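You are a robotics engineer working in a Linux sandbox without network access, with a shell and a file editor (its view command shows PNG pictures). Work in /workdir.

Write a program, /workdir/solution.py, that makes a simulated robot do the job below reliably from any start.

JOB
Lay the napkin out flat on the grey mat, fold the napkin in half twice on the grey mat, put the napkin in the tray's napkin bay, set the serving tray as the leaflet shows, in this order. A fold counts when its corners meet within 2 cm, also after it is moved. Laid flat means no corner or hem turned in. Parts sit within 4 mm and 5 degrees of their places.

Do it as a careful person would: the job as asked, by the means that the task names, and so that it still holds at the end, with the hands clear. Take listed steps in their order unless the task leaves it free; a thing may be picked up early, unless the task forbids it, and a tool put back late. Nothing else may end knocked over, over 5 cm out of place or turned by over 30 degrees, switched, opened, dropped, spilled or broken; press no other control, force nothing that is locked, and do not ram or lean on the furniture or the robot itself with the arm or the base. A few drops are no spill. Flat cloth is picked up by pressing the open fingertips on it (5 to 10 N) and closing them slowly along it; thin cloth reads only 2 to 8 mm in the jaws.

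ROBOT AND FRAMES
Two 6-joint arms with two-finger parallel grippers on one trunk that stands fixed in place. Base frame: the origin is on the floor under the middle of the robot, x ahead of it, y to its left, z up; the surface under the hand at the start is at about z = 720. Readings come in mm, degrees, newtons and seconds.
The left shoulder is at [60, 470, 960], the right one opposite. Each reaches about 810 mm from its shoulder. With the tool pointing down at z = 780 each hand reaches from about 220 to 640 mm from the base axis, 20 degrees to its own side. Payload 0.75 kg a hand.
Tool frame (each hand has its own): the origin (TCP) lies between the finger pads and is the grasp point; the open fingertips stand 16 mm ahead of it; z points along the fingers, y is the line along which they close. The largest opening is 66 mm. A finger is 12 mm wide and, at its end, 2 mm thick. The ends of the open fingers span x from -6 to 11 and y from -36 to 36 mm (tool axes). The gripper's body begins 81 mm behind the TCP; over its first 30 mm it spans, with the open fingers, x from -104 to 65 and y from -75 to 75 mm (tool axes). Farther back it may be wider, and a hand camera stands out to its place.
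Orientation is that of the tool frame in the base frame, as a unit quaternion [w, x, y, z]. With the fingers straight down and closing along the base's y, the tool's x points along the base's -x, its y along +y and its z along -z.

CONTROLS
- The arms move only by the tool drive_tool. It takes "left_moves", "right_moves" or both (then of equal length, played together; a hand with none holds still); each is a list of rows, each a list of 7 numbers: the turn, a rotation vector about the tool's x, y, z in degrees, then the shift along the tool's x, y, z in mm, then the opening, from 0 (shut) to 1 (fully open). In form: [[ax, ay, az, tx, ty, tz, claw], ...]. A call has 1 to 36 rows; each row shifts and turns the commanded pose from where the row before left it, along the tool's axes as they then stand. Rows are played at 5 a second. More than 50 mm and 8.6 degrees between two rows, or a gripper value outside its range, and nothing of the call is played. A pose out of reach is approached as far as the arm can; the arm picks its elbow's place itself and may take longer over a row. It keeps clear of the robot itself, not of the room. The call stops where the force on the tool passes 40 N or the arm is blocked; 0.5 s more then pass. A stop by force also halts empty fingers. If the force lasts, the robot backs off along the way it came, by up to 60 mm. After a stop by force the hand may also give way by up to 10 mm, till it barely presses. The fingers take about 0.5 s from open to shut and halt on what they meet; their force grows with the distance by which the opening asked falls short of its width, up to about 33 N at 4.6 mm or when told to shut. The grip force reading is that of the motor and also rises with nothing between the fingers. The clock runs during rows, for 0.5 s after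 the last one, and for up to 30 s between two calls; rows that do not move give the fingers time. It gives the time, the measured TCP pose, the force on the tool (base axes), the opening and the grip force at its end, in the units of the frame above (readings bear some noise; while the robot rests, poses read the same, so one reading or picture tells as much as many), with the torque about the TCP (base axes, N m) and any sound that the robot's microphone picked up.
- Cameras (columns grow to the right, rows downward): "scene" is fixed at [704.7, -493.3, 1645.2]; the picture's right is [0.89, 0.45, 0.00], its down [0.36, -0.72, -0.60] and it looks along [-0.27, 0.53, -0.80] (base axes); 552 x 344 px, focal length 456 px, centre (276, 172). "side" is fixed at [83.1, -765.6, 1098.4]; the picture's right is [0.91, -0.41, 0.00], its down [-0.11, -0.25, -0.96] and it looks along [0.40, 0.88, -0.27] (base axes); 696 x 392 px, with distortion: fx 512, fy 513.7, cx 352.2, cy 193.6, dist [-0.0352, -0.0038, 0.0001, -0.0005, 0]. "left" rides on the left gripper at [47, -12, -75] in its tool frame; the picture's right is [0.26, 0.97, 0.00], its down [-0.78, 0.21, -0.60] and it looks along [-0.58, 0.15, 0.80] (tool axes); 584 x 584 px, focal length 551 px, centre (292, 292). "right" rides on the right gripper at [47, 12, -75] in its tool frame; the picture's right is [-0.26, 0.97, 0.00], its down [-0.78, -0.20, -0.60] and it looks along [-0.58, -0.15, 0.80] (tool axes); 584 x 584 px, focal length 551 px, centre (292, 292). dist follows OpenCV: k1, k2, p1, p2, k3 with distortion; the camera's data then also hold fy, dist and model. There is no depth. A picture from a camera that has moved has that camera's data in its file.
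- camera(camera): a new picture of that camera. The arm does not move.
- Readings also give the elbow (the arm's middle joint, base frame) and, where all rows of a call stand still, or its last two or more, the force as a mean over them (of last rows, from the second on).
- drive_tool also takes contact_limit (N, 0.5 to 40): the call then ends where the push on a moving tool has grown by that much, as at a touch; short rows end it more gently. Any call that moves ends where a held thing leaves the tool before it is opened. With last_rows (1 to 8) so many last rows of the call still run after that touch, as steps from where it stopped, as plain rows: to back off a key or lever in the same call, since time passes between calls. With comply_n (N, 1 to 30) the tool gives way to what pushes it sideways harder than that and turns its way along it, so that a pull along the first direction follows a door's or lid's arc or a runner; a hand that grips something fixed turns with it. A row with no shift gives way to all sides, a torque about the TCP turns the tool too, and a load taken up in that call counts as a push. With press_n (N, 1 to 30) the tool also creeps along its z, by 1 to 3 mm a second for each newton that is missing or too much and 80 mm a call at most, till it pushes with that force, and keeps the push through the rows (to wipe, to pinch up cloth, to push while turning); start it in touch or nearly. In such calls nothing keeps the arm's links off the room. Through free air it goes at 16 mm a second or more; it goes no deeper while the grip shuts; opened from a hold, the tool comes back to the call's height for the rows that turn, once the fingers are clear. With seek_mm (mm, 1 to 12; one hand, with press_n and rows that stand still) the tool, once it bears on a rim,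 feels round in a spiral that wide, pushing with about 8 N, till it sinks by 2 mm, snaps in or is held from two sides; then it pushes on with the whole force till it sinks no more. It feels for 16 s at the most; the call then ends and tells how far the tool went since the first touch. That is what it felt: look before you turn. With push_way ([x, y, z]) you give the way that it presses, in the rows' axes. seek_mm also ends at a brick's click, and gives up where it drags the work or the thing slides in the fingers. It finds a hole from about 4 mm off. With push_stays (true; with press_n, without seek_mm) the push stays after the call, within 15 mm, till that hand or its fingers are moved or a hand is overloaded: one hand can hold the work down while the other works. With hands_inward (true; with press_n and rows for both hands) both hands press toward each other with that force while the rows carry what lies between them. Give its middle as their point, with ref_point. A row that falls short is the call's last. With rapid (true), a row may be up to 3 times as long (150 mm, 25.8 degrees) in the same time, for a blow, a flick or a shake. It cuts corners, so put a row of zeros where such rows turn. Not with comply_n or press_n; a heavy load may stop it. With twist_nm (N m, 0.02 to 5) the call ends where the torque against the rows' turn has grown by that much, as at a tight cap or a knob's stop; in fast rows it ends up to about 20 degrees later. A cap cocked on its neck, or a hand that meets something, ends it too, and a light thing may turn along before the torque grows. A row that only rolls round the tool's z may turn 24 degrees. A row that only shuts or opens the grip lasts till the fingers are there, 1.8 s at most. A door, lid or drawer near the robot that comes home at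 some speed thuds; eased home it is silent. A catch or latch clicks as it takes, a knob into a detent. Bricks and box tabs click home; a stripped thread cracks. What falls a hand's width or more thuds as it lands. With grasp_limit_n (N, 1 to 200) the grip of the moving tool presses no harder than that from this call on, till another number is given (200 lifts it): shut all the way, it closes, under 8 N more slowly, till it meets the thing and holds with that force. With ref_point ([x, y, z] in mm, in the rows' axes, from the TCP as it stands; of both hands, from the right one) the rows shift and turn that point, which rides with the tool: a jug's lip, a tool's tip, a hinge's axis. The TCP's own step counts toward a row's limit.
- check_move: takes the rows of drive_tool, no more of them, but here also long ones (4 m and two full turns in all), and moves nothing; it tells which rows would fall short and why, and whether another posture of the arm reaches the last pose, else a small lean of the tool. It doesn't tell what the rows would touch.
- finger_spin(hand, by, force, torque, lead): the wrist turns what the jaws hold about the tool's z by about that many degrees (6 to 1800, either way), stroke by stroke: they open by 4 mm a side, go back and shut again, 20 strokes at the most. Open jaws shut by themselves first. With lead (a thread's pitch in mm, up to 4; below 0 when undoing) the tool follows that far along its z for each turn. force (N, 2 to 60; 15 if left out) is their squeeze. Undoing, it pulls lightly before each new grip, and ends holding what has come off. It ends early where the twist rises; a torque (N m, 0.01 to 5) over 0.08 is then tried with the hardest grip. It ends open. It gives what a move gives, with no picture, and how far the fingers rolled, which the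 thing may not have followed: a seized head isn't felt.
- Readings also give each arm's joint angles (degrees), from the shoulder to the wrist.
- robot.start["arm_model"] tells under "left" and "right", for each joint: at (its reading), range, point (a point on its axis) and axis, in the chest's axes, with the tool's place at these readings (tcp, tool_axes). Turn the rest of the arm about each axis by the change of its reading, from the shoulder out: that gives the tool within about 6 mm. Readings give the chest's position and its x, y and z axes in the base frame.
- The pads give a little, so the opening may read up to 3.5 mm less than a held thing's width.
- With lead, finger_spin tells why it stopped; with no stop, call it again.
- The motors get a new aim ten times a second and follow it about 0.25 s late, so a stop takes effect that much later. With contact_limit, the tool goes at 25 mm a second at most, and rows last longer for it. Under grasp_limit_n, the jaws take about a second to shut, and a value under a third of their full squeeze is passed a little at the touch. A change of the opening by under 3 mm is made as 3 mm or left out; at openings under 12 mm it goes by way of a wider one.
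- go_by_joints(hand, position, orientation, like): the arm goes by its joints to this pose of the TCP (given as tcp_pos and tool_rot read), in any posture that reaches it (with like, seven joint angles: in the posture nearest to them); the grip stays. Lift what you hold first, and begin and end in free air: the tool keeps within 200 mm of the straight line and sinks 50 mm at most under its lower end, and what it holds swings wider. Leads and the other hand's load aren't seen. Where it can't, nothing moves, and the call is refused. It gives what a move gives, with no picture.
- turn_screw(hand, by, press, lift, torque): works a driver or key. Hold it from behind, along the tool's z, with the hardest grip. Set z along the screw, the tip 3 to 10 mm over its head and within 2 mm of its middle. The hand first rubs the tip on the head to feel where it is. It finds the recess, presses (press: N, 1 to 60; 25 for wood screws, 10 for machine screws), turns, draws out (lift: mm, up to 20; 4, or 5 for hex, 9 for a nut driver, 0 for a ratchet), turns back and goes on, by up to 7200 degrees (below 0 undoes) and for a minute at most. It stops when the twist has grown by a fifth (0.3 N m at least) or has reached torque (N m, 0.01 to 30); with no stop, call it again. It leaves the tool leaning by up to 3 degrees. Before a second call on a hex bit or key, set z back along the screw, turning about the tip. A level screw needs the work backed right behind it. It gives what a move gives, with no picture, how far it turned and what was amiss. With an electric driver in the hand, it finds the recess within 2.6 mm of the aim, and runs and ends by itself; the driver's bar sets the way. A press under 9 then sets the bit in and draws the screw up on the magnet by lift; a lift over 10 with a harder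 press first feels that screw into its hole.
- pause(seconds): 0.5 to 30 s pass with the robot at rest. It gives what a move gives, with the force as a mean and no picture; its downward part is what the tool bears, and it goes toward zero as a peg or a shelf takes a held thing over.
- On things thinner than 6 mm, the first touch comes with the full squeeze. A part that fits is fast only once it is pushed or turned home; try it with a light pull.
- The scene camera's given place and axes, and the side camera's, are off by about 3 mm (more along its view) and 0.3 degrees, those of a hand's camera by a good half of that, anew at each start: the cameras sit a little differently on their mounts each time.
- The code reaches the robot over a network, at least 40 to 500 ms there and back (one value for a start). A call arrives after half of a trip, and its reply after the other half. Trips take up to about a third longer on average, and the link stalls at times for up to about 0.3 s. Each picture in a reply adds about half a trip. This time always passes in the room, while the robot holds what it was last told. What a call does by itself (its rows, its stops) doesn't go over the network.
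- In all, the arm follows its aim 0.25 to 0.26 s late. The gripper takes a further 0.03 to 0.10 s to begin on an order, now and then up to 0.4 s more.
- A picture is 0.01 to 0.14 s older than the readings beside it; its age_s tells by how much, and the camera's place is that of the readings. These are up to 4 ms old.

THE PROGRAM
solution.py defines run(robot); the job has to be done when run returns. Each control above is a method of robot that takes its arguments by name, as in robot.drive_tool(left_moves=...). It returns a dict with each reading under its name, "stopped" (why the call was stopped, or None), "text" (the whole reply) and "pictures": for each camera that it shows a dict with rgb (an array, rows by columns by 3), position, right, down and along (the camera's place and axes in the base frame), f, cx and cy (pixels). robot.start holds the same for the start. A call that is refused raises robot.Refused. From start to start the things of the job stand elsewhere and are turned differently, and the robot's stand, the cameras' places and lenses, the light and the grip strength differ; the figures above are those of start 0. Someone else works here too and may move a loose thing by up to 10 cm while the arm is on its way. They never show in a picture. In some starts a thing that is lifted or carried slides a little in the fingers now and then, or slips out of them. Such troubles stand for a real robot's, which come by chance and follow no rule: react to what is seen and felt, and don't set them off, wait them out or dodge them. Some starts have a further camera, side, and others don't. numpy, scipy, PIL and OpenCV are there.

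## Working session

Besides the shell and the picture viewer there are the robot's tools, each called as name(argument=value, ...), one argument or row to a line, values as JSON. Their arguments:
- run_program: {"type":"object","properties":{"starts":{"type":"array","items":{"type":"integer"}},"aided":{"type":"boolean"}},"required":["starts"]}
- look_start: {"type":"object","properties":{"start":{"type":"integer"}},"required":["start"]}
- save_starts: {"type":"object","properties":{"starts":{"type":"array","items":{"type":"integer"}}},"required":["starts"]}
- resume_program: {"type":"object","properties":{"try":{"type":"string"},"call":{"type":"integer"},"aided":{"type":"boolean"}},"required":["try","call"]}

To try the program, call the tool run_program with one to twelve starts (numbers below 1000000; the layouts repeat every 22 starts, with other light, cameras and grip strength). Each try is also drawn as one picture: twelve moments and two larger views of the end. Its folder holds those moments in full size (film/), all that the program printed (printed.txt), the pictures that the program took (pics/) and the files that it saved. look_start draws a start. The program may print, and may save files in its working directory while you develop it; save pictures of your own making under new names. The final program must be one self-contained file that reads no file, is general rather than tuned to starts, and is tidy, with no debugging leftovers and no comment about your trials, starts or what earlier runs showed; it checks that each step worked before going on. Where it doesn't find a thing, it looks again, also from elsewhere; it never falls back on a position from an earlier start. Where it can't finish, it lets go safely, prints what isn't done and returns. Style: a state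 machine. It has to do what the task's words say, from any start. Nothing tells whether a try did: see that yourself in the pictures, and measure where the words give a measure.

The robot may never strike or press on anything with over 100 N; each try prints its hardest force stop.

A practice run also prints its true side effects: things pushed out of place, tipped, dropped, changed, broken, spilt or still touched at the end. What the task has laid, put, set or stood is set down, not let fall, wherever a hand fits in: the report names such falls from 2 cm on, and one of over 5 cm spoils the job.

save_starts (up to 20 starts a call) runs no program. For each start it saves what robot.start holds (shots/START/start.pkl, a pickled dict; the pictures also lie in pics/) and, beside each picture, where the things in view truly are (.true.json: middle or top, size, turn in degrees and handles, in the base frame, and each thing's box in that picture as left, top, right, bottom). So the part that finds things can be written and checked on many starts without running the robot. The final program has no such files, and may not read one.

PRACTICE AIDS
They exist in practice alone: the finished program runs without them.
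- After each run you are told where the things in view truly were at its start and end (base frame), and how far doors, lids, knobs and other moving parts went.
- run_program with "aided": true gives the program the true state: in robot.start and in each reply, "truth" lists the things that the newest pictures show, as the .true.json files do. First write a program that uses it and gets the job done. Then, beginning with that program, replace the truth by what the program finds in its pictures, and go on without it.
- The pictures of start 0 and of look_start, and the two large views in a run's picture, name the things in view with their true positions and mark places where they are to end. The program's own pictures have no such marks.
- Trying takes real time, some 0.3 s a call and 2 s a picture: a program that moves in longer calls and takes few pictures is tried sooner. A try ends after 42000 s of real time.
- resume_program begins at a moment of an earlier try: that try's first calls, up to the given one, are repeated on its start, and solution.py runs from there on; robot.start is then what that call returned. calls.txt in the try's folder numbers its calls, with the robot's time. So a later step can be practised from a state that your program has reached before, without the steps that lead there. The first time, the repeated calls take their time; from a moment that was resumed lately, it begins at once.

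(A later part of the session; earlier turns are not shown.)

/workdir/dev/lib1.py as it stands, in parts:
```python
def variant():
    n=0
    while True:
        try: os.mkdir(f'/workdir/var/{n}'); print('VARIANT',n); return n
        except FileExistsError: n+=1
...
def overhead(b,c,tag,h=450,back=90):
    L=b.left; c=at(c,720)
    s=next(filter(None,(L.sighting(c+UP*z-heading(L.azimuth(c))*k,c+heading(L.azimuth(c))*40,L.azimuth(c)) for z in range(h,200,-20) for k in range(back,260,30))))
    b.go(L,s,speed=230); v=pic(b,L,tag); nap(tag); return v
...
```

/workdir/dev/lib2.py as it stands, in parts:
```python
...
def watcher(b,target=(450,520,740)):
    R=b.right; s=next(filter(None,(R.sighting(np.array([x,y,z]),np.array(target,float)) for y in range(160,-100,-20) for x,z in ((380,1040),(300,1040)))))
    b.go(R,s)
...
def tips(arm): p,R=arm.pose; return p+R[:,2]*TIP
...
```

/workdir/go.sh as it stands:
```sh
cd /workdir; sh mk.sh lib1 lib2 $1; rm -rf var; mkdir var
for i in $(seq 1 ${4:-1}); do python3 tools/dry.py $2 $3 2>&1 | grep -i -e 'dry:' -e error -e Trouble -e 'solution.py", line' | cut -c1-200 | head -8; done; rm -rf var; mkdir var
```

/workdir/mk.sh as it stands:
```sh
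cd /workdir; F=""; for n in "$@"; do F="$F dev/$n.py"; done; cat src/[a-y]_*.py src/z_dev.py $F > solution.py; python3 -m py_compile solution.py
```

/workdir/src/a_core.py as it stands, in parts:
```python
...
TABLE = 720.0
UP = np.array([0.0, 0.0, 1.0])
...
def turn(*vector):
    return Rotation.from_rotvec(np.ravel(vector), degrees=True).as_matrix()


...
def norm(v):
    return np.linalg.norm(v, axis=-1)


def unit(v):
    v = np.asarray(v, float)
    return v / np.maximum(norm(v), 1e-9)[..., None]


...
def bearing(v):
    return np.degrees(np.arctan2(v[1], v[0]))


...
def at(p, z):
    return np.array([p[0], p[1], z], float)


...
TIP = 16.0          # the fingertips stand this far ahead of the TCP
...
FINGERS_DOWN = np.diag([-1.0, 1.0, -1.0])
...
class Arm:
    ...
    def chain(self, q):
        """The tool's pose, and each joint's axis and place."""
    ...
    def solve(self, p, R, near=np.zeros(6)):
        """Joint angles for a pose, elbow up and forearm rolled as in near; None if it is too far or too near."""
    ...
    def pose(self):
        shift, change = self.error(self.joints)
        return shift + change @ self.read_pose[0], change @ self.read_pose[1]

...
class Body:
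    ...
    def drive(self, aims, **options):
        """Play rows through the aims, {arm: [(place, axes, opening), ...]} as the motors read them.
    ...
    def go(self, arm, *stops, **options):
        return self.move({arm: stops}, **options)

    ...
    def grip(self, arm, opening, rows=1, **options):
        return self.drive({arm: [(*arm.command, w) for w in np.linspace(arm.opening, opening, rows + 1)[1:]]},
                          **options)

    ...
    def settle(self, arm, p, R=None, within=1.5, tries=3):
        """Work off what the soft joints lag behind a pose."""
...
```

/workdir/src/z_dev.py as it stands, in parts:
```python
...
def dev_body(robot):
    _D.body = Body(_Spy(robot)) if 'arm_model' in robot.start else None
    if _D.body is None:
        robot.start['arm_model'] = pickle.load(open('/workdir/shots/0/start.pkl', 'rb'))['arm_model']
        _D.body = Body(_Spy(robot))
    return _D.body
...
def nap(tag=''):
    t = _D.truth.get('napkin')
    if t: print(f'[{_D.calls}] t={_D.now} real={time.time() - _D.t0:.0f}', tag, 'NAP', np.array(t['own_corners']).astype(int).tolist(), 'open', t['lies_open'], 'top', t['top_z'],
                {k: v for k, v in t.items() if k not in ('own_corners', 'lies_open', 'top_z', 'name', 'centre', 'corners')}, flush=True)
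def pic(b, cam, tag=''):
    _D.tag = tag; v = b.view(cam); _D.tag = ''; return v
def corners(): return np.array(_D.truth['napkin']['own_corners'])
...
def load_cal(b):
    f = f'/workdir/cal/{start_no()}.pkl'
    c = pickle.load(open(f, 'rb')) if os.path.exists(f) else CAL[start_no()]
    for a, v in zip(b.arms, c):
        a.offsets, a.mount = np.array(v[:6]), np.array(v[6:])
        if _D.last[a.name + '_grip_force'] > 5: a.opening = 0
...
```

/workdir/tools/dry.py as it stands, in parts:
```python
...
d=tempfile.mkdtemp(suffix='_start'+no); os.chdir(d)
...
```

resume_program(
  try="065_start10",
  call=125,
  aided=true,
)

```text
start 10: the program ran to its end; ended at 260 s after 14 calls; force stops 0; side effects: none; picture: runs/066_start10/film.png
truly, at the start (base frame, mm): napkin middle [393.0, 200.0, 747.0], its own corners [[318.0, 310.0, 727.0], [327.0, 138.0, 727.0], [386.0, 191.0, 797.0], [496.0, 282.0, 727.0]], 21% lying open; grey mat top [518.0, 570.0, 720.0], turned -90.0 degrees; tray's napkin bay top [384.0, 209.0, 726.0], turned -98.0 degrees; serving tray middle [423.0, 203.0, 730.0], turned -98.0 degrees; oil cruet middle [350.0, -143.0, 767.0], turned 151.0 degrees; yellow stopper middle [411.0, -47.0, 733.0], turned -2.0 degrees; salt pot middle [269.0, -73.0, 743.0], turned 100.0 degrees; blue lid middle [573.0, -166.0, 732.0], turned -26.0 degrees; oregano pot middle [427.0, -177.0, 743.0], turned 14.0 degrees; green lid middle [478.0, -9.0, 732.0], turned 55.0 degrees; pepper pot middle [255.0, -151.0, 743.0], turned -120.0 degrees; black lid middle [566.0, -64.0, 732.0], turned -8.0 degrees; brown carton back wall middle [368.0, -665.0, 731.0], turned to 178.0 degrees (shut 90.0, open 0.0); brown carton back top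 flap middle [454.0, -665.0, 731.0], turned to 0.0 degrees (shut 90.0, open 0.0); brown carton right wall middle [368.0, -700.0, 724.0], turned to 2.0 degrees (shut 90.0, open 0.0); brown carton back bottom flap middle [281.0, -665.0, 731.0], turned to 0.0 degrees (shut 90.0, open 0.0)
truly, at the end (base frame, mm): napkin middle [539.0, 598.0, 727.0], its own corners [[582.0, 554.0, 725.0], [433.0, 488.0, 734.0], [647.0, 541.0, 721.0], [643.0, 518.0, 721.0]], 28% lying open; grey mat top [518.0, 570.0, 720.0], turned -90.0 degrees; tray's napkin bay top [384.0, 209.0, 726.0], turned -98.0 degrees; serving tray middle [423.0, 203.0, 730.0], turned -98.0 degrees; oil cruet middle [350.0, -143.0, 767.0], turned 151.0 degrees; yellow stopper middle [411.0, -47.0, 733.0], turned -2.0 degrees; salt pot middle [269.0, -73.0, 743.0], turned 100.0 degrees; blue lid middle [573.0, -166.0, 732.0], turned -26.0 degrees; oregano pot middle [427.0, -177.0, 743.0], turned 14.0 degrees; green lid middle [478.0, -9.0, 732.0], turned 55.0 degrees; pepper pot middle [255.0, -151.0, 743.0], turned -120.0 degrees; black lid middle [566.0, -64.0, 732.0], turned -8.0 degrees; olive oil tin middle [312.0, -325.0, 740.0], turned 0.0 degrees; caper jar middle [443.0, -325.0, 753.0], turned -90.0 degrees; sea salt box middle [533.0, -320.0, 740.0], turned -86.0 degrees
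truly, parts that move: brown carton back wall turns from 90 (shut) to 0 (open) degrees: 178 at the start, 178 to 178 on the way, 178 at the end; brown carton back top flap turns from 90 (shut) to 0 (open) degrees: 0 at the start, 0 to 0 on the way, 0 at the end; brown carton right wall turns from 90 (shut) to 0 (open) degrees: 2 at the start, 2 to 2 on the way, 2 at the end; brown carton back bottom flap turns from 90 (shut) to 0 (open) degrees: 0 at the start, 0 to 0 on the way, 0 at the end
VARIANT 0
press [([-2.2, -1.1, 6.6], [-2.8, -1.2], 0.07)]
  w 7.8 off [-2.6 -1.2  1.6]
[14] t=259.7 real=99 end NAP [[582, 554, 725], [433, 488, 734], [647, 541, 721], [643, 518, 721]] open 0.28 top 755.0 {}
```

resume_program(
  try="065_start10",
  call=125,
  aided=true,
)

```text
start 10: the program ran to its end; ended at 270 s after 27 calls; force stops 0; side effects: none; picture: runs/067_start10/film.png
truly, at the start (base frame, mm): napkin middle [393.0, 200.0, 747.0], its own corners [[318.0, 310.0, 727.0], [327.0, 138.0, 727.0], [386.0, 191.0, 797.0], [496.0, 282.0, 727.0]], 21% lying open; grey mat top [518.0, 570.0, 720.0], turned -90.0 degrees; tray's napkin bay top [384.0, 209.0, 726.0], turned -98.0 degrees; serving tray middle [423.0, 203.0, 730.0], turned -98.0 degrees; oil cruet middle [350.0, -143.0, 767.0], turned 151.0 degrees; yellow stopper middle [411.0, -47.0, 733.0], turned -2.0 degrees; salt pot middle [269.0, -73.0, 743.0], turned 100.0 degrees; blue lid middle [573.0, -166.0, 732.0], turned -26.0 degrees; oregano pot middle [427.0, -177.0, 743.0], turned 14.0 degrees; green lid middle [478.0, -9.0, 732.0], turned 55.0 degrees; pepper pot middle [255.0, -151.0, 743.0], turned -120.0 degrees; black lid middle [566.0, -64.0, 732.0], turned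 -8.0 degrees; brown carton back wall middle [368.0, -665.0, 731.0], turned to 178.0 degrees (shut 90.0, open 0.0); brown carton back top flap middle [454.0, -665.0, 731.0], turned to 0.0 degrees (shut 90.0, open 0.0); brown carton right wall middle [368.0, -700.0, 724.0], turned to 2.0 degrees (shut 90.0, open 0.0); brown carton back bottom flap middle [281.0, -665.0, 731.0], turned to 0.0 degrees (shut 90.0, open 0.0)
truly, at the end (base frame, mm): napkin middle [514.0, 602.0, 733.0], its own corners [[450.0, 524.0, 729.0], [334.0, 636.0, 721.0], [616.0, 608.0, 721.0], [508.0, 518.0, 721.0]], 26% lying open; grey mat top [518.0, 570.0, 720.0], turned -90.0 degrees; tray's napkin bay top [384.0, 209.0, 726.0], turned -98.0 degrees; serving tray middle [423.0, 203.0, 730.0], turned -98.0 degrees; oil cruet middle [350.0, -143.0, 767.0], turned 151.0 degrees; yellow stopper middle [411.0, -47.0, 733.0], turned -2.0 degrees; salt pot middle [269.0, -73.0, 743.0], turned 100.0 degrees; blue lid middle [573.0, -166.0, 732.0], turned -26.0 degrees; oregano pot middle [427.0, -177.0, 743.0], turned 14.0 degrees; green lid middle [478.0, -9.0, 732.0], turned 55.0 degrees; pepper pot middle [255.0, -151.0, 743.0], turned -120.0 degrees; black lid middle [566.0, -64.0, 732.0], turned -8.0 degrees; olive oil tin middle [312.0, -325.0, 740.0], turned 0.0 degrees; caper jar middle [443.0, -325.0, 753.0], turned -90.0 degrees; sea salt box middle [533.0, -320.0, 740.0], turned -86.0 degrees
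truly, parts that move: brown carton back wall turns from 90 (shut) to 0 (open) degrees: 178 at the start, 178 to 178 on the way, 178 at the end; brown carton back top flap turns from 90 (shut) to 0 (open) degrees: 0 at the start, 0 to 0 on the way, 0 at the end; brown carton right wall turns from 90 (shut) to 0 (open) degrees: 2 at the start, 2 to 2 on the way, 2 at the end; brown carton back bottom flap turns from 90 (shut) to 0 (open) degrees: 0 at the start, 0 to 0 on the way, 0 at the end
VARIANT 1
press [([-0.3, 0.6, 7.4], [-0.1, 1.4], 0.68), ([-0.4, -0.4, 6.6], [4.2, 0.2], 0.02), ([-4.3, -0.6, 7.5], [-0.6, 1.6], 0.5), ([-2.0, -2.6, 11.1], [-0.5, -2.6], -0.55)]
  w 2.5 off [ 3.4 -1.2  1.4]
   SHORT 21 left hand  row 15 (row 15: joint 2 at its end (1 is at the shoulder); short by 4.0 mm and 0.0 degrees)
[27] t=269.6 real=108 end NAP [[450, 524, 729], [334, 636, 721], [616, 608, 721], [508, 518, 721]] open 0.26 top 769.0 {}
```

resume_program(
  try="065_start10",
  call=125,
  aided=true,
)

```text
start 10: the program ran to its end; ended at 277 s after 30 calls; force stops 0; side effects: table napkin is still touched; picture: runs/068_start10/film.png
truly, at the start (base frame, mm): napkin middle [393.0, 200.0, 747.0], its own corners [[318.0, 310.0, 727.0], [327.0, 138.0, 727.0], [386.0, 191.0, 797.0], [496.0, 282.0, 727.0]], 21% lying open; grey mat top [518.0, 570.0, 720.0], turned -90.0 degrees; tray's napkin bay top [384.0, 209.0, 726.0], turned -98.0 degrees; serving tray middle [423.0, 203.0, 730.0], turned -98.0 degrees; oil cruet middle [350.0, -143.0, 767.0], turned 151.0 degrees; yellow stopper middle [411.0, -47.0, 733.0], turned -2.0 degrees; salt pot middle [269.0, -73.0, 743.0], turned 100.0 degrees; blue lid middle [573.0, -166.0, 732.0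], turned -26.0 degrees; oregano pot middle [427.0, -177.0, 743.0], turned 14.0 degrees; green lid middle [478.0, -9.0, 732.0], turned 55.0 degrees; pepper pot middle [255.0, -151.0, 743.0], turned -120.0 degrees; black lid middle [566.0, -64.0, 732.0], turned -8.0 degrees; brown carton back wall middle [368.0, -665.0, 731.0], turned to 178.0 degrees (shut 90.0, open 0.0); brown carton back top flap middle [454.0, -665.0, 731.0], turned to 0.0 degrees (shut 90.0, open 0.0); brown carton right wall middle [368.0, -700.0, 724.0], turned to 2.0 degrees (shut 90.0, open 0.0); brown carton back bottom flap middle [281.0, -665.0, 731.0], turned to 0.0 degrees (shut 90.0, open 0.0)
truly, at the end (base frame, mm): napkin middle [363.0, 338.0, 752.0], its own corners [[255.0, 163.0, 743.0], [227.0, 363.0, 721.0], [547.0, 462.0, 721.0], [391.0, 262.0, 727.0]], 39% lying open; grey mat top [518.0, 570.0, 720.0], turned -90.0 degrees; tray's napkin bay top [384.0, 209.0, 726.0], turned -98.0 degrees; serving tray middle [423.0, 203.0, 730.0], turned -98.0 degrees; oil cruet middle [350.0, -143.0, 767.0], turned 151.0 degrees; yellow stopper middle [411.0, -47.0, 733.0], turned -2.0 degrees; salt pot middle [269.0, -73.0, 743.0], turned 100.0 degrees; blue lid middle [573.0, -166.0, 732.0], turned -26.0 degrees; oregano pot middle [427.0, -177.0, 743.0], turned 14.0 degrees; green lid middle [478.0, -9.0, 732.0], turned 55.0 degrees; pepper pot middle [255.0, -151.0, 743.0], turned -120.0 degrees; black lid middle [566.0, -64.0, 732.0], turned -8.0 degrees
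truly, parts that move: brown carton back wall turns from 90 (shut) to 0 (open) degrees: 178 at the start, 178 to 178 on the way, 178 at the end; brown carton back top flap turns from 90 (shut) to 0 (open) degrees: 0 at the start, 0 to 0 on the way, 0 at the end; brown carton right wall turns from 90 (shut) to 0 (open) degrees: 2 at the start, 2 to 2 on the way, 2 at the end; brown carton back bottom flap turns from 90 (shut) to 0 (open) degrees: 0 at the start, 0 to 0 on the way, 0 at the end
VARIANT 2
press [([-3.6, -0.9, 6.1], [-4.0, -0.8], 0.09), ([1.5, -0.2, 8.0], [6.3, 1.2], 1.19), ([-6.7, -1.7, 6.6], [-4.6, -0.6], -0.71), ([-1.6, -1.0, 8.7], [1.7, -0.2], 0.18)]
  w 3.1 off [5.6 0.2 3.7]
sides [174.  178.3 179.9 155.5]
H [350.  221.7 846. ]
[26] t=271.6 real=126 taken right [344.8 223.2 823.1] lean 69.9 side 16.6 yaw 81.2 w 2.0 F [-1.9 -6.2  4.8]
[30] t=277.2 real=143 end NAP [[255, 163, 743], [227, 363, 721], [547, 462, 721], [391, 262, 727]] open 0.39 top 859.0 {}
```

```bash
cd /workdir; python3 tools/tag.py "[66,67,68]" "['a','b','end']" 330 "(150,760,150,760)" 3
```

```text
(no output)
```

View /workdir/view/m.png

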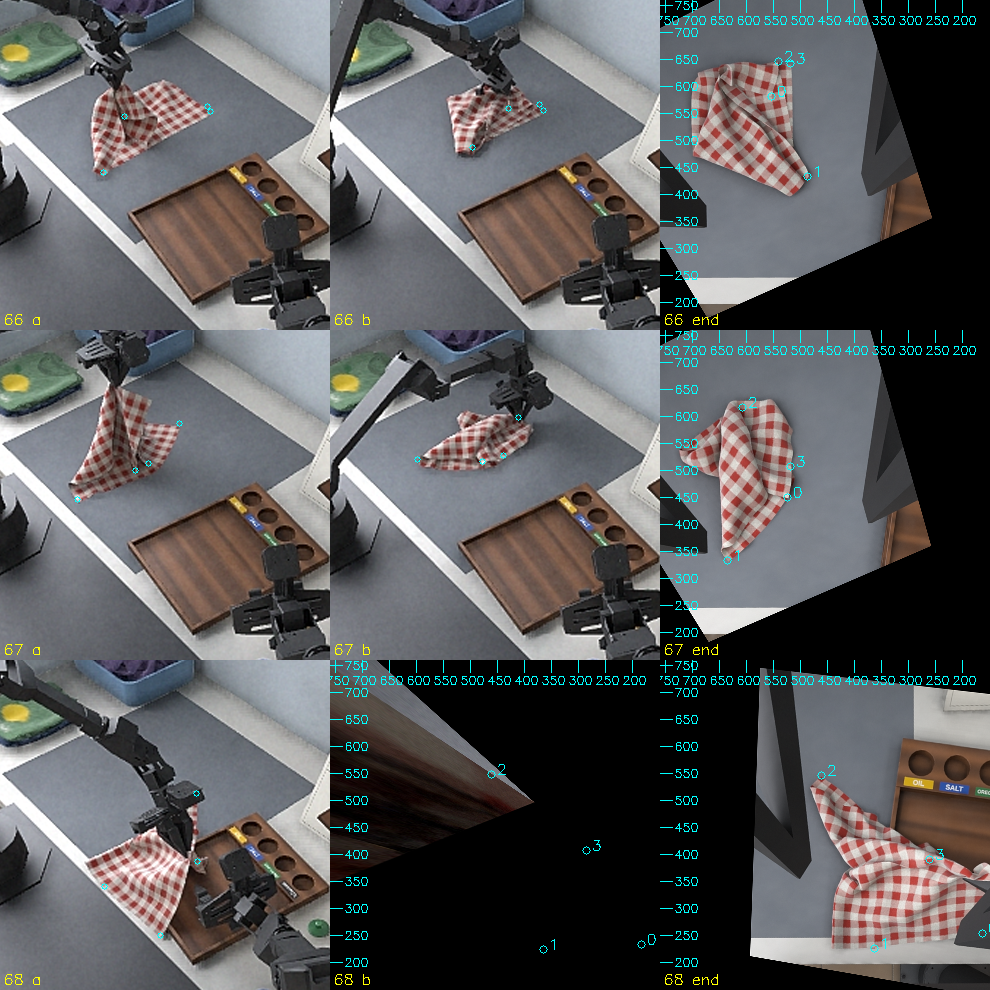

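```bash
cd /workdir; cat >> dev/lib2.py <<'E'
def pinch4(b,arm,p,R,opening=36,force=8,rows=8):
    spot=at(p,TABLE); tip=spot-R[:,2]*TIP; way=[float(v) for v in R.T@-UP]; P=dict(press_n=force,push_way=way)
    b.go(arm,(tip+UP*50,R,opening),(tip+UP*12,R,opening),speed=150); b.settle(arm,tip+UP*7,R,tries=2,within=1.0); o0=tips(arm)-spot
    b.grip(arm,opening,4,**P); o1=tips(arm)-spot; t1=np.degrees(np.arcsin(arm.pose[1][2,1]))
    b.grip(arm,0,rows,**P); print('pinch',o0,o1,round(t1,2),tips(arm)-spot,round(np.degrees(np.arcsin(arm.pose[1][2,1])),2),'w',arm.width,flush=True)
E
cat > dev/e32.py <<'E'
def run(robot):
    b=dev_body(robot); L,R=b.arms; load_cal(b); v=variant(); pic(b,'scene'); c=corners().astype(float); watcher(b,(450,520,730))
    k0=(c[0]+c[1])/2; k1=(c[2]+c[3])/2; u=unit(at(k1-k0,0)); w=np.cross(UP,u); M=(k0+k1)/2
    ins,yaw,op,f=[(10,bearing(u),44,8),(22,bearing(u),36,8),(20,bearing(-w),66,10)][v]
    pinch4(b,L,M+w*ins,turn(0,0,yaw)@FINGERS_DOWN,op,f); pic(b,R,'a!'); print('sides',norm(corners()[:,:2]-tips(L)[:2]))
    b.go(L,(L.place+UP*20-w*40,L.pose[1],None),(L.place+UP*100-w*100,L.pose[1],None),speed=100); pic(b,R,'b!'); print('sides',norm(corners()-tips(L)),L.width); nap()
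E
sh go.sh e32 65 -1 3
```

```text
(no output)
```

resume_program(
  try="065_start10",
  call=125,
  aided=true,
)

```text
start 10: the program ran to its end; ended at 247 s after 10 calls; force stops 0; side effects: table napkin is still touched; picture: runs/069_start10/film.png
truly, at the start (base frame, mm): napkin middle [393.0, 200.0, 747.0], its own corners [[318.0, 310.0, 727.0], [327.0, 138.0, 727.0], [386.0, 191.0, 797.0], [496.0, 282.0, 727.0]], 21% lying open; grey mat top [518.0, 570.0, 720.0], turned -90.0 degrees; tray's napkin bay top [384.0, 209.0, 726.0], turned -98.0 degrees; serving tray middle [423.0, 203.0, 730.0], turned -98.0 degrees; oil cruet middle [350.0, -143.0, 767.0], turned 151.0 degrees; yellow stopper middle [411.0, -47.0, 733.0], turned -2.0 degrees; salt pot middle [269.0, -73.0, 743.0], turned 100.0 degrees; blue lid middle [573.0, -166.0, 732.0], turned -26.0 degrees; oregano pot middle [427.0, -177.0, 743.0], turned 14.0 degrees; green lid middle [478.0, -9.0, 732.0], turned 55.0 degrees; pepper pot middle [255.0, -151.0, 743.0], turned -120.0 degrees; black lid middle [566.0, -64.0, 732.0], turned -8.0 degrees; brown carton back wall middle [368.0, -665.0, 731.0], turned to 178.0 degrees (shut 90.0, open 0.0); brown carton back top flap middle [454.0, -665.0, 731.0], turned to 0.0 degrees (shut 90.0, open 0.0); brown carton right wall middle [368.0, -700.0, 724.0], turned to 2.0 degrees (shut 90.0, open 0.0); brown carton back bottom flap middle [281.0, -665.0, 731.0], turned to 0.0 degrees (shut 90.0, open 0.0)
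truly, at the end (base frame, mm): napkin middle [443.0, 505.0, 738.0], its own corners [[299.0, 395.0, 721.0], [252.0, 502.0, 721.0], [603.0, 438.0, 721.0], [567.0, 401.0, 721.0]], 42% lying open; grey mat top [518.0, 570.0, 720.0], turned -90.0 degrees; tray's napkin bay top [384.0, 209.0, 726.0], turned -98.0 degrees; serving tray middle [423.0, 203.0, 730.0], turned -98.0 degrees; oil cruet middle [350.0, -143.0, 767.0], turned 151.0 degrees; yellow stopper middle [411.0, -47.0, 733.0], turned -2.0 degrees; salt pot middle [269.0, -73.0, 743.0], turned 100.0 degrees; blue lid middle [573.0, -166.0, 732.0], turned -26.0 degrees; oregano pot middle [427.0, -177.0, 743.0], turned 14.0 degrees; green lid middle [478.0, -9.0, 732.0], turned 55.0 degrees; pepper pot middle [255.0, -151.0, 743.0], turned -120.0 degrees; black lid middle [566.0, -64.0, 732.0], turned -8.0 degrees
truly, parts that move: brown carton back wall turns from 90 (shut) to 0 (open) degrees: 178 at the start, 178 to 178 on the way, 178 at the end; brown carton back top flap turns from 90 (shut) to 0 (open) degrees: 0 at the start, 0 to 0 on the way, 0 at the end; brown carton right wall turns from 90 (shut) to 0 (open) degrees: 2 at the start, 2 to 2 on the way, 2 at the end; brown carton back bottom flap turns from 90 (shut) to 0 (open) degrees: 0 at the start, 0 to 0 on the way, 0 at the end
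VARIANT 0
pinch [1.7 0.3 5.9] [3.6 0.9 1.1] 0.17 [5.5 4.4 1.3] 0.29 w 6.2
sides [186.5 184.8 163.6 166.8]
sides [173.1 225.  178.6 150. ] 2.0
[10] t=246.4 real=40  NAP [[299, 396, 721], [252, 502, 721], [603, 438, 721], [567, 401, 721]] open 0.42 top 822.0 {}
```

resume_program(
  try="065_start10",
  call=125,
  aided=true,
)

```text
start 10: the program ran to its end; ended at 246 s after 9 calls; force stops 0; side effects: table napkin is still touched; picture: runs/070_start10/film.png
truly, at the start (base frame, mm): napkin middle [393.0, 200.0, 747.0], its own corners [[318.0, 310.0, 727.0], [327.0, 138.0, 727.0], [386.0, 191.0, 797.0], [496.0, 282.0, 727.0]], 21% lying open; grey mat top [518.0, 570.0, 720.0], turned -90.0 degrees; tray's napkin bay top [384.0, 209.0, 726.0], turned -98.0 degrees; serving tray middle [423.0, 203.0, 730.0], turned -98.0 degrees; oil cruet middle [350.0, -143.0, 767.0], turned 151.0 degrees; yellow stopper middle [411.0, -47.0, 733.0], turned -2.0 degrees; salt pot middle [269.0, -73.0, 743.0], turned 100.0 degrees; blue lid middle [573.0, -166.0, 732.0], turned -26.0 degrees; oregano pot middle [427.0, -177.0, 743.0], turned 14.0 degrees; green lid middle [478.0, -9.0, 732.0], turned 55.0 degrees; pepper pot middle [255.0, -151.0, 743.0], turned -120.0 degrees; black lid middle [566.0, -64.0, 732.0], turned -8.0 degrees; brown carton back wall middle [368.0, -665.0, 731.0], turned to 178.0 degrees (shut 90.0, open 0.0); brown carton back top flap middle [454.0, -665.0, 731.0], turned to 0.0 degrees (shut 90.0, open 0.0); brown carton right wall middle [368.0, -700.0, 724.0], turned to 2.0 degrees (shut 90.0, open 0.0); brown carton back bottom flap middle [281.0, -665.0, 731.0], turned to 0.0 degrees (shut 90.0, open 0.0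)
truly, at the end (base frame, mm): napkin middle [445.0, 514.0, 740.0], its own corners [[310.0, 388.0, 724.0], [257.0, 507.0, 721.0], [616.0, 453.0, 721.0], [574.0, 417.0, 721.0]], 43% lying open; grey mat top [518.0, 570.0, 720.0], turned -90.0 degrees; tray's napkin bay top [384.0, 209.0, 726.0], turned -98.0 degrees; serving tray middle [423.0, 203.0, 730.0], turned -98.0 degrees; oil cruet middle [350.0, -143.0, 767.0], turned 151.0 degrees; yellow stopper middle [411.0, -47.0, 733.0], turned -2.0 degrees; salt pot middle [269.0, -73.0, 743.0], turned 100.0 degrees; blue lid middle [573.0, -166.0, 732.0], turned -26.0 degrees; oregano pot middle [427.0, -177.0, 743.0], turned 14.0 degrees; green lid middle [478.0, -9.0, 732.0], turned 55.0 degrees; pepper pot middle [255.0, -151.0, 743.0], turned -120.0 degrees; black lid middle [566.0, -64.0, 732.0], turned -8.0 degrees
truly, parts that move: brown carton back wall turns from 90 (shut) to 0 (open) degrees: 178 at the start, 178 to 178 on the way, 178 at the end; brown carton back top flap turns from 90 (shut) to 0 (open) degrees: 0 at the start, 0 to 0 on the way, 0 at the end; brown carton right wall turns from 90 (shut) to 0 (open) degrees: 2 at the start, 2 to 2 on the way, 2 at the end; brown carton back bottom flap turns from 90 (shut) to 0 (open) degrees: 0 at the start, 0 to 0 on the way, 0 at the end
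VARIANT 1
pinch [-0.7  0.3  6.9] [2.8 1.2 1.6] 0.16 [ 5.5 -1.4  1.7] 0.29 w 2.5
sides [181.2 186.9 182.1 179.4]
sides [165.7 217.9 190.9 156. ] 2.2
[9] t=245.8 real=49  NAP [[310, 388, 724], [257, 507, 721], [616, 453, 721], [575, 417, 721]] open 0.43 top 818.0 {}
```

resume_program(
  try="065_start10",
  call=125,
  aided=true,
)

```text
start 10: the program ran to its end; ended at 242 s after 10 calls; force stops 0; side effects: table napkin is still touched; picture: runs/071_start10/film.png
truly, at the start (base frame, mm): napkin middle [393.0, 200.0, 747.0], its own corners [[318.0, 310.0, 727.0], [327.0, 138.0, 727.0], [386.0, 191.0, 797.0], [496.0, 282.0, 727.0]], 21% lying open; grey mat top [518.0, 570.0, 720.0], turned -90.0 degrees; tray's napkin bay top [384.0, 209.0, 726.0], turned -98.0 degrees; serving tray middle [423.0, 203.0, 730.0], turned -98.0 degrees; oil cruet middle [350.0, -143.0, 767.0], turned 151.0 degrees; yellow stopper middle [411.0, -47.0, 733.0], turned -2.0 degrees; salt pot middle [269.0, -73.0, 743.0], turned 100.0 degrees; blue lid middle [573.0, -166.0, 732.0], turned -26.0 degrees; oregano pot middle [427.0, -177.0, 743.0], turned 14.0 degrees; green lid middle [478.0, -9.0, 732.0], turned 55.0 degrees; pepper pot middle [255.0, -151.0, 743.0], turned -120.0 degrees; black lid middle [566.0, -64.0, 732.0], turned -8.0 degrees; brown carton back wall middle [368.0, -665.0, 731.0], turned to 178.0 degrees (shut 90.0, open 0.0); brown carton back top flap middle [454.0, -665.0, 731.0], turned to 0.0 degrees (shut 90.0, open 0.0); brown carton right wall middle [368.0, -700.0, 724.0], turned to 2.0 degrees (shut 90.0, open 0.0); brown carton back bottom flap middle [281.0, -665.0, 731.0], turned to 0.0 degrees (shut 90.0, open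 0.0)
truly, at the end (base frame, mm): napkin middle [442.0, 500.0, 750.0], its own corners [[307.0, 431.0, 724.0], [311.0, 431.0, 721.0], [577.0, 436.0, 721.0], [564.0, 412.0, 721.0]], 31% lying open; grey mat top [518.0, 570.0, 720.0], turned -90.0 degrees; tray's napkin bay top [384.0, 209.0, 726.0], turned -98.0 degrees; serving tray middle [423.0, 203.0, 730.0], turned -98.0 degrees; oil cruet middle [350.0, -143.0, 767.0], turned 151.0 degrees; yellow stopper middle [411.0, -47.0, 733.0], turned -2.0 degrees; salt pot middle [269.0, -73.0, 743.0], turned 100.0 degrees; blue lid middle [573.0, -166.0, 732.0], turned -26.0 degrees; oregano pot middle [427.0, -177.0, 743.0], turned 14.0 degrees; green lid middle [478.0, -9.0, 732.0], turned 55.0 degrees; pepper pot middle [255.0, -151.0, 743.0], turned -120.0 degrees; black lid middle [566.0, -64.0, 732.0], turned -8.0 degrees
truly, parts that move: brown carton back wall turns from 90 (shut) to 0 (open) degrees: 178 at the start, 178 to 178 on the way, 178 at the end; brown carton back top flap turns from 90 (shut) to 0 (open) degrees: 0 at the start, 0 to 0 on the way, 0 at the end; brown carton right wall turns from 90 (shut) to 0 (open) degrees: 2 at the start, 2 to 2 on the way, 2 at the end; brown carton back bottom flap turns from 90 (shut) to 0 (open) degrees: 0 at the start, 0 to 0 on the way, 0 at the end
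VARIANT 2
pinch [1.2 0.6 6.2] [2.9 1.2 1.8] 0.7 [5.1 2.4 1.5] 0.86 w 8.4
sides [169.7 167.4 167.9 160.5]
sides [160.6 158.8 158.  149.3] 2.8
[10] t=242.0 real=27  NAP [[307, 431, 724], [311, 431, 721], [577, 436, 721], [564, 412, 721]] open 0.31 top 824.0 {}
```

```bash
cd /workdir; python3 tools/tag.py "[69,70,71]" "['a!','b!']" 400 "(150,760,150,760)" 6; python3 - <<'E'
import cv2
im=cv2.imread('/workdir/view/m.png'); im=im[60:340]; h=im.shape[1]//2; import numpy as np
cv2.imwrite('/workdir/view/m.png',np.vstack([im[:,:h],im[:,h:2*h]]))
E
```

```text
(no output)
```

View /workdir/view/m.png

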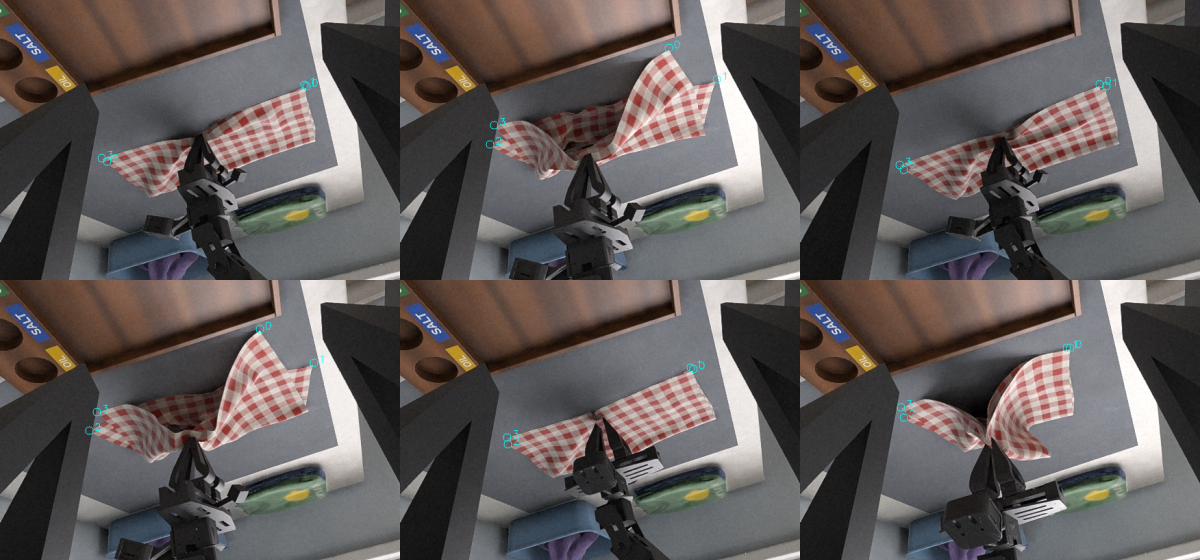

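```bash
cd /workdir; cat > dev/e33.py <<'E'
def run(robot):
    b=dev_body(robot); L,R=b.arms; load_cal(b); v=variant()
    for k,(f,op) in enumerate([[(14,36),(10,66),(10,50),(8,66),(10,36),(14,50),(6,66)],[(20,44),(14,66),(8,50),(14,40),(8,36),(10,66),(20,30)]][v]):
        pic(b,'scene'); c=corners().astype(float)
        k0=(c[0]+c[1])/2; k1=(c[2]+c[3])/2; u=unit(at(k1-k0,0)); w=np.cross(UP,u); M=(k0+k1)/2
        A=turn(0,0,bearing(-w))@FINGERS_DOWN; print('---',f,op,end=' ')
        pinch4(b,L,M+w*22+u*(k%3-1)*7,A,op,f); pic(b,'scene'); d=corners()-c; print('    moved u',(d@u).round(),'w',(d@w).round())
        b.grip(L,op,8,press_n=f,push_way=[0,0,1.]); b.go(L,(L.place+UP*40,None,None)); pic(b,'scene'); d=corners()-c; print('    back u',(d@u).round(),'w',(d@w).round())
    overhead(b,(450,560),'end',h=480,back=30)
E
sh go.sh e33 65 -1 2
```

```text
(no output)
```

resume_program(
  try="065_start10",
  call=125,
  aided=true,
)

```text
start 10: the program ran to its end; ended at 333 s after 72 calls; force stops 0; side effects: none; picture: runs/072_start10/film.png
truly, at the start (base frame, mm): napkin middle [393.0, 200.0, 747.0], its own corners [[318.0, 310.0, 727.0], [327.0, 138.0, 727.0], [386.0, 191.0, 797.0], [496.0, 282.0, 727.0]], 21% lying open; grey mat top [518.0, 570.0, 720.0], turned -90.0 degrees; tray's napkin bay top [384.0, 209.0, 726.0], turned -98.0 degrees; serving tray middle [423.0, 203.0, 730.0], turned -98.0 degrees; oil cruet middle [350.0, -143.0, 767.0], turned 151.0 degrees; yellow stopper middle [411.0, -47.0, 733.0], turned -2.0 degrees; salt pot middle [269.0, -73.0, 743.0], turned 100.0 degrees; blue lid middle [573.0, -166.0, 732.0], turned -26.0 degrees; oregano pot middle [427.0, -177.0, 743.0], turned 14.0 degrees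; green lid middle [478.0, -9.0, 732.0], turned 55.0 degrees; pepper pot middle [255.0, -151.0, 743.0], turned -120.0 degrees; black lid middle [566.0, -64.0, 732.0], turned -8.0 degrees; brown carton back wall middle [368.0, -665.0, 731.0], turned to 178.0 degrees (shut 90.0, open 0.0); brown carton back top flap middle [454.0, -665.0, 731.0], turned to 0.0 degrees (shut 90.0, open 0.0); brown carton right wall middle [368.0, -700.0, 724.0], turned to 2.0 degrees (shut 90.0, open 0.0); brown carton back bottom flap middle [281.0, -665.0, 731.0], turned to 0.0 degrees (shut 90.0, open 0.0)
truly, at the end (base frame, mm): napkin middle [458.0, 578.0, 725.0], its own corners [[332.0, 467.0, 721.0], [294.0, 488.0, 721.0], [628.0, 504.0, 721.0], [597.0, 469.0, 721.0]], 45% lying open; grey mat top [518.0, 570.0, 720.0], turned -90.0 degrees; tray's napkin bay top [384.0, 209.0, 726.0], turned -98.0 degrees; serving tray middle [423.0, 203.0, 730.0], turned -98.0 degrees; oil cruet middle [350.0, -143.0, 767.0], turned 151.0 degrees; yellow stopper middle [411.0, -47.0, 733.0], turned -2.0 degrees; salt pot middle [269.0, -73.0, 743.0], turned 100.0 degrees; blue lid middle [573.0, -166.0, 732.0], turned -26.0 degrees; oregano pot middle [427.0, -177.0, 743.0], turned 14.0 degrees; green lid middle [478.0, -9.0, 732.0], turned 55.0 degrees; pepper pot middle [255.0, -151.0, 743.0], turned -120.0 degrees; black lid middle [566.0, -64.0, 732.0], turned -8.0 degrees; olive oil tin middle [312.0, -325.0, 740.0], turned 0.0 degrees; caper jar middle [443.0, -325.0, 753.0], turned -90.0 degrees; sea salt box middle [533.0, -320.0, 740.0], turned -86.0 degrees
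truly, parts that move: brown carton back wall turns from 90 (shut) to 0 (open) degrees: 178 at the start, 178 to 178 on the way, 178 at the end; brown carton back top flap turns from 90 (shut) to 0 (open) degrees: 0 at the start, 0 to 0 on the way, 0 at the end; brown carton right wall turns from 90 (shut) to 0 (open) degrees: 2 at the start, 2 to 2 on the way, 2 at the end; brown carton back bottom flap turns from 90 (shut) to 0 (open) degrees: 0 at the start, 0 to 0 on the way, 0 at the end
VARIANT 0
--- 14 36    STOP drive_tool stopped in row 1 (left hand): the held thing left the tool; the commanded pose is now the measured one
pinch [1.9 0.9 6.8] [3.9 1.5 1.4] 1.11 [4.2 1.7 1.8] 1.1 w 30.2
    moved u [2. 2. 0. 0.] w [-1. -1.  0.  0.]
    back u [10.  7.  0. -8.] w [-8. -6.  0. -3.]
--- 10 66 pinch [ 0.8 -0.1  5.5] [4.8 0.6 1.4] 0.69 [8.3 1.1 1.6] 1.51 w 2.5
    moved u [ 35.  25. -13. -26.] w [-21. -15. -10. -15.]
    back u [  3.  -6.  -8. -16.] w [ -4.   4.  -8. -13.]
--- 10 50 pinch [ 0.1 -0.3  5.7] [4.2 0.1 1.6] 0.53 [6.3 0.2 1.6] 0.79 w 5.0
    moved u [ 30.  24.  -9. -17.] w [-16. -15.  -6.  -9.]
    back u [13.  8.  2. -2.] w [-8. -6.  0. -3.]
--- 8 66 pinch [ 0.9 -0.7  6.5] [ 3.3 -0.4  1.8] 0.53 [6.6 0.5 1.7] 1.25 w 7.0
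    moved u [ 32.  31. -13. -23.] w [-17. -19. -11. -13.]
    back u [ 17.  16.  -5. -11.] w [-10. -11.  -6.  -8.]
--- 10 36 pinch [1.4 0.9 5.9] [6.8 1.3 1.7] 1.09 [8.1 1.5 1.7] 1.17 w 7.6
    moved u [ 4.  2. -1. -3.] w [-3. -2.  0. -1.]
    back u [-0. -2.  7. 10.] w [-1.  0.  6.  5.]
--- 14 50 pinch [ 0.8 -0.   5.5] [5.9 0.7 1.7] 1.09 [9.4 0.7 1.6] 1.58 w 9.0
    moved u [30. 26. -0. -7.] w [-14. -14.  -2.  -5.]
    back u [15. 12.  5.  2.] w [-6. -6. -0. -3.]
--- 6 66 pinch [-1.9 -0.5  4.7] [1.9 0.2 1.7] 0.36 [6.2 0.8 2.1] 1.16 w 2.8
    moved u [ 42.  22. -21. -29.] w [-23. -13. -15. -12.]
    back u [11. -6. -9. -9.] w [-11.   1. -10.  -8.]
[72] t=333.2 real=289 end NAP [[332, 467, 721], [294, 488, 721], [628, 504, 721], [597, 469, 721]] open 0.45 top 755.0 {}
```

resume_program(
  try="065_start10",
  call=125,
  aided=true,
)

```text
start 10: the program ran to its end; ended at 335 s after 72 calls; force stops 0; side effects: none; picture: runs/073_start10/film.png
truly, at the start (base frame, mm): napkin middle [393.0, 200.0, 747.0], its own corners [[318.0, 310.0, 727.0], [327.0, 138.0, 727.0], [386.0, 191.0, 797.0], [496.0, 282.0, 727.0]], 21% lying open; grey mat top [518.0, 570.0, 720.0], turned -90.0 degrees; tray's napkin bay top [384.0, 209.0, 726.0], turned -98.0 degrees; serving tray middle [423.0, 203.0, 730.0], turned -98.0 degrees; oil cruet middle [350.0, -143.0, 767.0], turned 151.0 degrees; yellow stopper middle [411.0, -47.0, 733.0], turned -2.0 degrees; salt pot middle [269.0, -73.0, 743.0], turned 100.0 degrees; blue lid middle [573.0, -166.0, 732.0], turned -26.0 degrees; oregano pot middle [427.0, -177.0, 743.0], turned 14.0 degrees; green lid middle [478.0, -9.0, 732.0], turned 55.0 degrees; pepper pot middle [255.0, -151.0, 743.0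], turned -120.0 degrees; black lid middle [566.0, -64.0, 732.0], turned -8.0 degrees; brown carton back wall middle [368.0, -665.0, 731.0], turned to 178.0 degrees (shut 90.0, open 0.0); brown carton back top flap middle [454.0, -665.0, 731.0], turned to 0.0 degrees (shut 90.0, open 0.0); brown carton right wall middle [368.0, -700.0, 724.0], turned to 2.0 degrees (shut 90.0, open 0.0); brown carton back bottom flap middle [281.0, -665.0, 731.0], turned to 0.0 degrees (shut 90.0, open 0.0)
truly, at the end (base frame, mm): napkin middle [463.0, 578.0, 724.0], its own corners [[316.0, 463.0, 722.0], [288.0, 484.0, 721.0], [639.0, 511.0, 721.0], [634.0, 494.0, 721.0]], 47% lying open; grey mat top [518.0, 570.0, 720.0], turned -90.0 degrees; tray's napkin bay top [384.0, 209.0, 726.0], turned -98.0 degrees; serving tray middle [423.0, 203.0, 730.0], turned -98.0 degrees; oil cruet middle [350.0, -143.0, 767.0], turned 151.0 degrees; yellow stopper middle [411.0, -47.0, 733.0], turned -2.0 degrees; salt pot middle [269.0, -73.0, 743.0], turned 100.0 degrees; blue lid middle [573.0, -166.0, 732.0], turned -26.0 degrees; oregano pot middle [427.0, -177.0, 743.0], turned 14.0 degrees; green lid middle [478.0, -9.0, 732.0], turned 55.0 degrees; pepper pot middle [255.0, -151.0, 743.0], turned -120.0 degrees; black lid middle [566.0, -64.0, 732.0], turned -8.0 degrees; olive oil tin middle [312.0, -325.0, 740.0], turned 0.0 degrees; caper jar middle [443.0, -325.0, 753.0], turned -90.0 degrees; sea salt box middle [533.0, -320.0, 740.0], turned -86.0 degrees
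truly, parts that move: brown carton back wall turns from 90 (shut) to 0 (open) degrees: 178 at the start, 178 to 178 on the way, 178 at the end; brown carton back top flap turns from 90 (shut) to 0 (open) degrees: 0 at the start, 0 to 0 on the way, 0 at the end; brown carton right wall turns from 90 (shut) to 0 (open) degrees: 2 at the start, 2 to 2 on the way, 2 at the end; brown carton back bottom flap turns from 90 (shut) to 0 (open) degrees: 0 at the start, 0 to 0 on the way, 0 at the end
VARIANT 1
--- 20 44 pinch [0.  0.6 6.4] [2.7 1.4 1.2] 0.54 [4.7 2.1 1.1] 0.94 w 1.7
    moved u [ 17.  18.   0. -15.] w [-11. -12.  -1.  -5.]
    back u [ -5.  -4.  -9. -14.] w [-2. -2. -6. -6.]
--- 14 66    STOP drive_tool stopped in row 6 (left hand): the held thing left the tool; the commanded pose is now the measured one
pinch [-2.2 -0.6  3.7] [2.4 0.3 1.4] 0.21 [4.7 0.2 1.8] 0.7 w 16.8
    moved u [38. 33. -8. -4.] w [-22. -18.  -8.  -5.]
    back u [27. 21. -4.  0.] w [-19. -14.  -6.  -3.]
--- 8 50 pinch [ 1.9 -0.7  5.6] [ 3.8 -0.4  1.9] 0.61 [ 7.2 -0.4  1.8] 1.41 w 6.4
    moved u [11.  6.  2.  2.] w [-6. -4. -0. -0.]
    back u [ 7.  3.  5. -0.] w [-5. -3.  1. -1.]
--- 14 40 pinch [-1.8  0.4  6.5] [1.5 0.5 1.4] 0.28 [4.3 0.7 1.8] 0.76 w 4.5
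    moved u [10.  5. -0.  1.] w [-5. -3. -2. -2.]
    back u [-4. -8.  3.  4.] w [ 1.  4. -0.  1.]
--- 8 36 pinch [1.5 0.9 6.3] [3.7 1.2 1.5] 0.53 [5.8 2.3 1.7] 0.85 w 3.9
    moved u [18. 12.  1.  2.] w [-12. -10.  -0.  -1.]
    back u [8. 3. 3. 4.] w [-8. -5.  2.  1.]
--- 10 66 pinch [-1.2 -0.7  5.3] [ 3.  -0.3  1.5] 0.44 [ 5.7 -0.1  1.7] 1.0 w 10.1
    moved u [ 30.  27. -13. -12.] w [-18. -18. -11. -10.]
    back u [11. 10. -3.  1.] w [-11.  -9.  -7.  -5.]
--- 20 30 pinch [-1.8  0.5  5.6] [5.3 0.6 1.4] 0.84 [6.6 0.8 1.7] 1.08 w 0.6
    moved u [18.  7.  7.  7.] w [-14.  -4.   4.   4.]
    back u [ 8. -2.  8.  8.] w [-10.   1.   5.   5.]
[72] t=334.8 real=354 end NAP [[316, 463, 722], [288, 484, 721], [639, 511, 721], [634, 494, 721]] open 0.47 top 745.0 {}
```

```bash
cd /workdir; cat > dev/e34.py <<'E'
def run(robot):
    b=dev_body(robot); L,R=b.arms; load_cal(b); np.set_printoptions(precision=2)
    A=turn(0,0,-90)@FINGERS_DOWN
    for x in (330,450,590):
      for ratio in (0.3,0.6,1.0):
        spot=np.array([x,400,720.]); tip=spot+UP*TIP
        b.go(L,(tip+UP*40,A,66),(tip+UP*12,A,66),speed=150); b.settle(L,tip+UP*7,A,tries=2,within=1.0)
        q0=L.solve(tip,A); _,_,ax,pl=L.chain(q0); tq=np.cross(tip-pl,-UP); tq=(tq*ax).sum(1)
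        print('x',x,'ratio',ratio,'arm',tq,'start',tips(L)-spot)
        def cmd(f,w): 
            dq=tq*np.array([1,1,1/ratio,0,0,0])*f/390*0.15; return (*L.chain(q0+dq-L.offsets)[:2],w),dq
        for f,ws in ((5,[66]*3),(10,[66]*3),(10,np.linspace(58,0,8))):
            b.drive({L:[cmd(f,w)[0] for w in ws]+[cmd(f,ws[-1])[0]]*2})
            print('   f',f,'dq',cmd(f,0)[1][1:3],'moved',(L.joints+L.offsets-q0)[1:5],'off',tips(L)-spot,'tilt',round(np.degrees(np.arcsin(L.pose[1][2,1])),2),'F',L.force)
E
sh go.sh e34 65 -1
```

```text
(no output)
```

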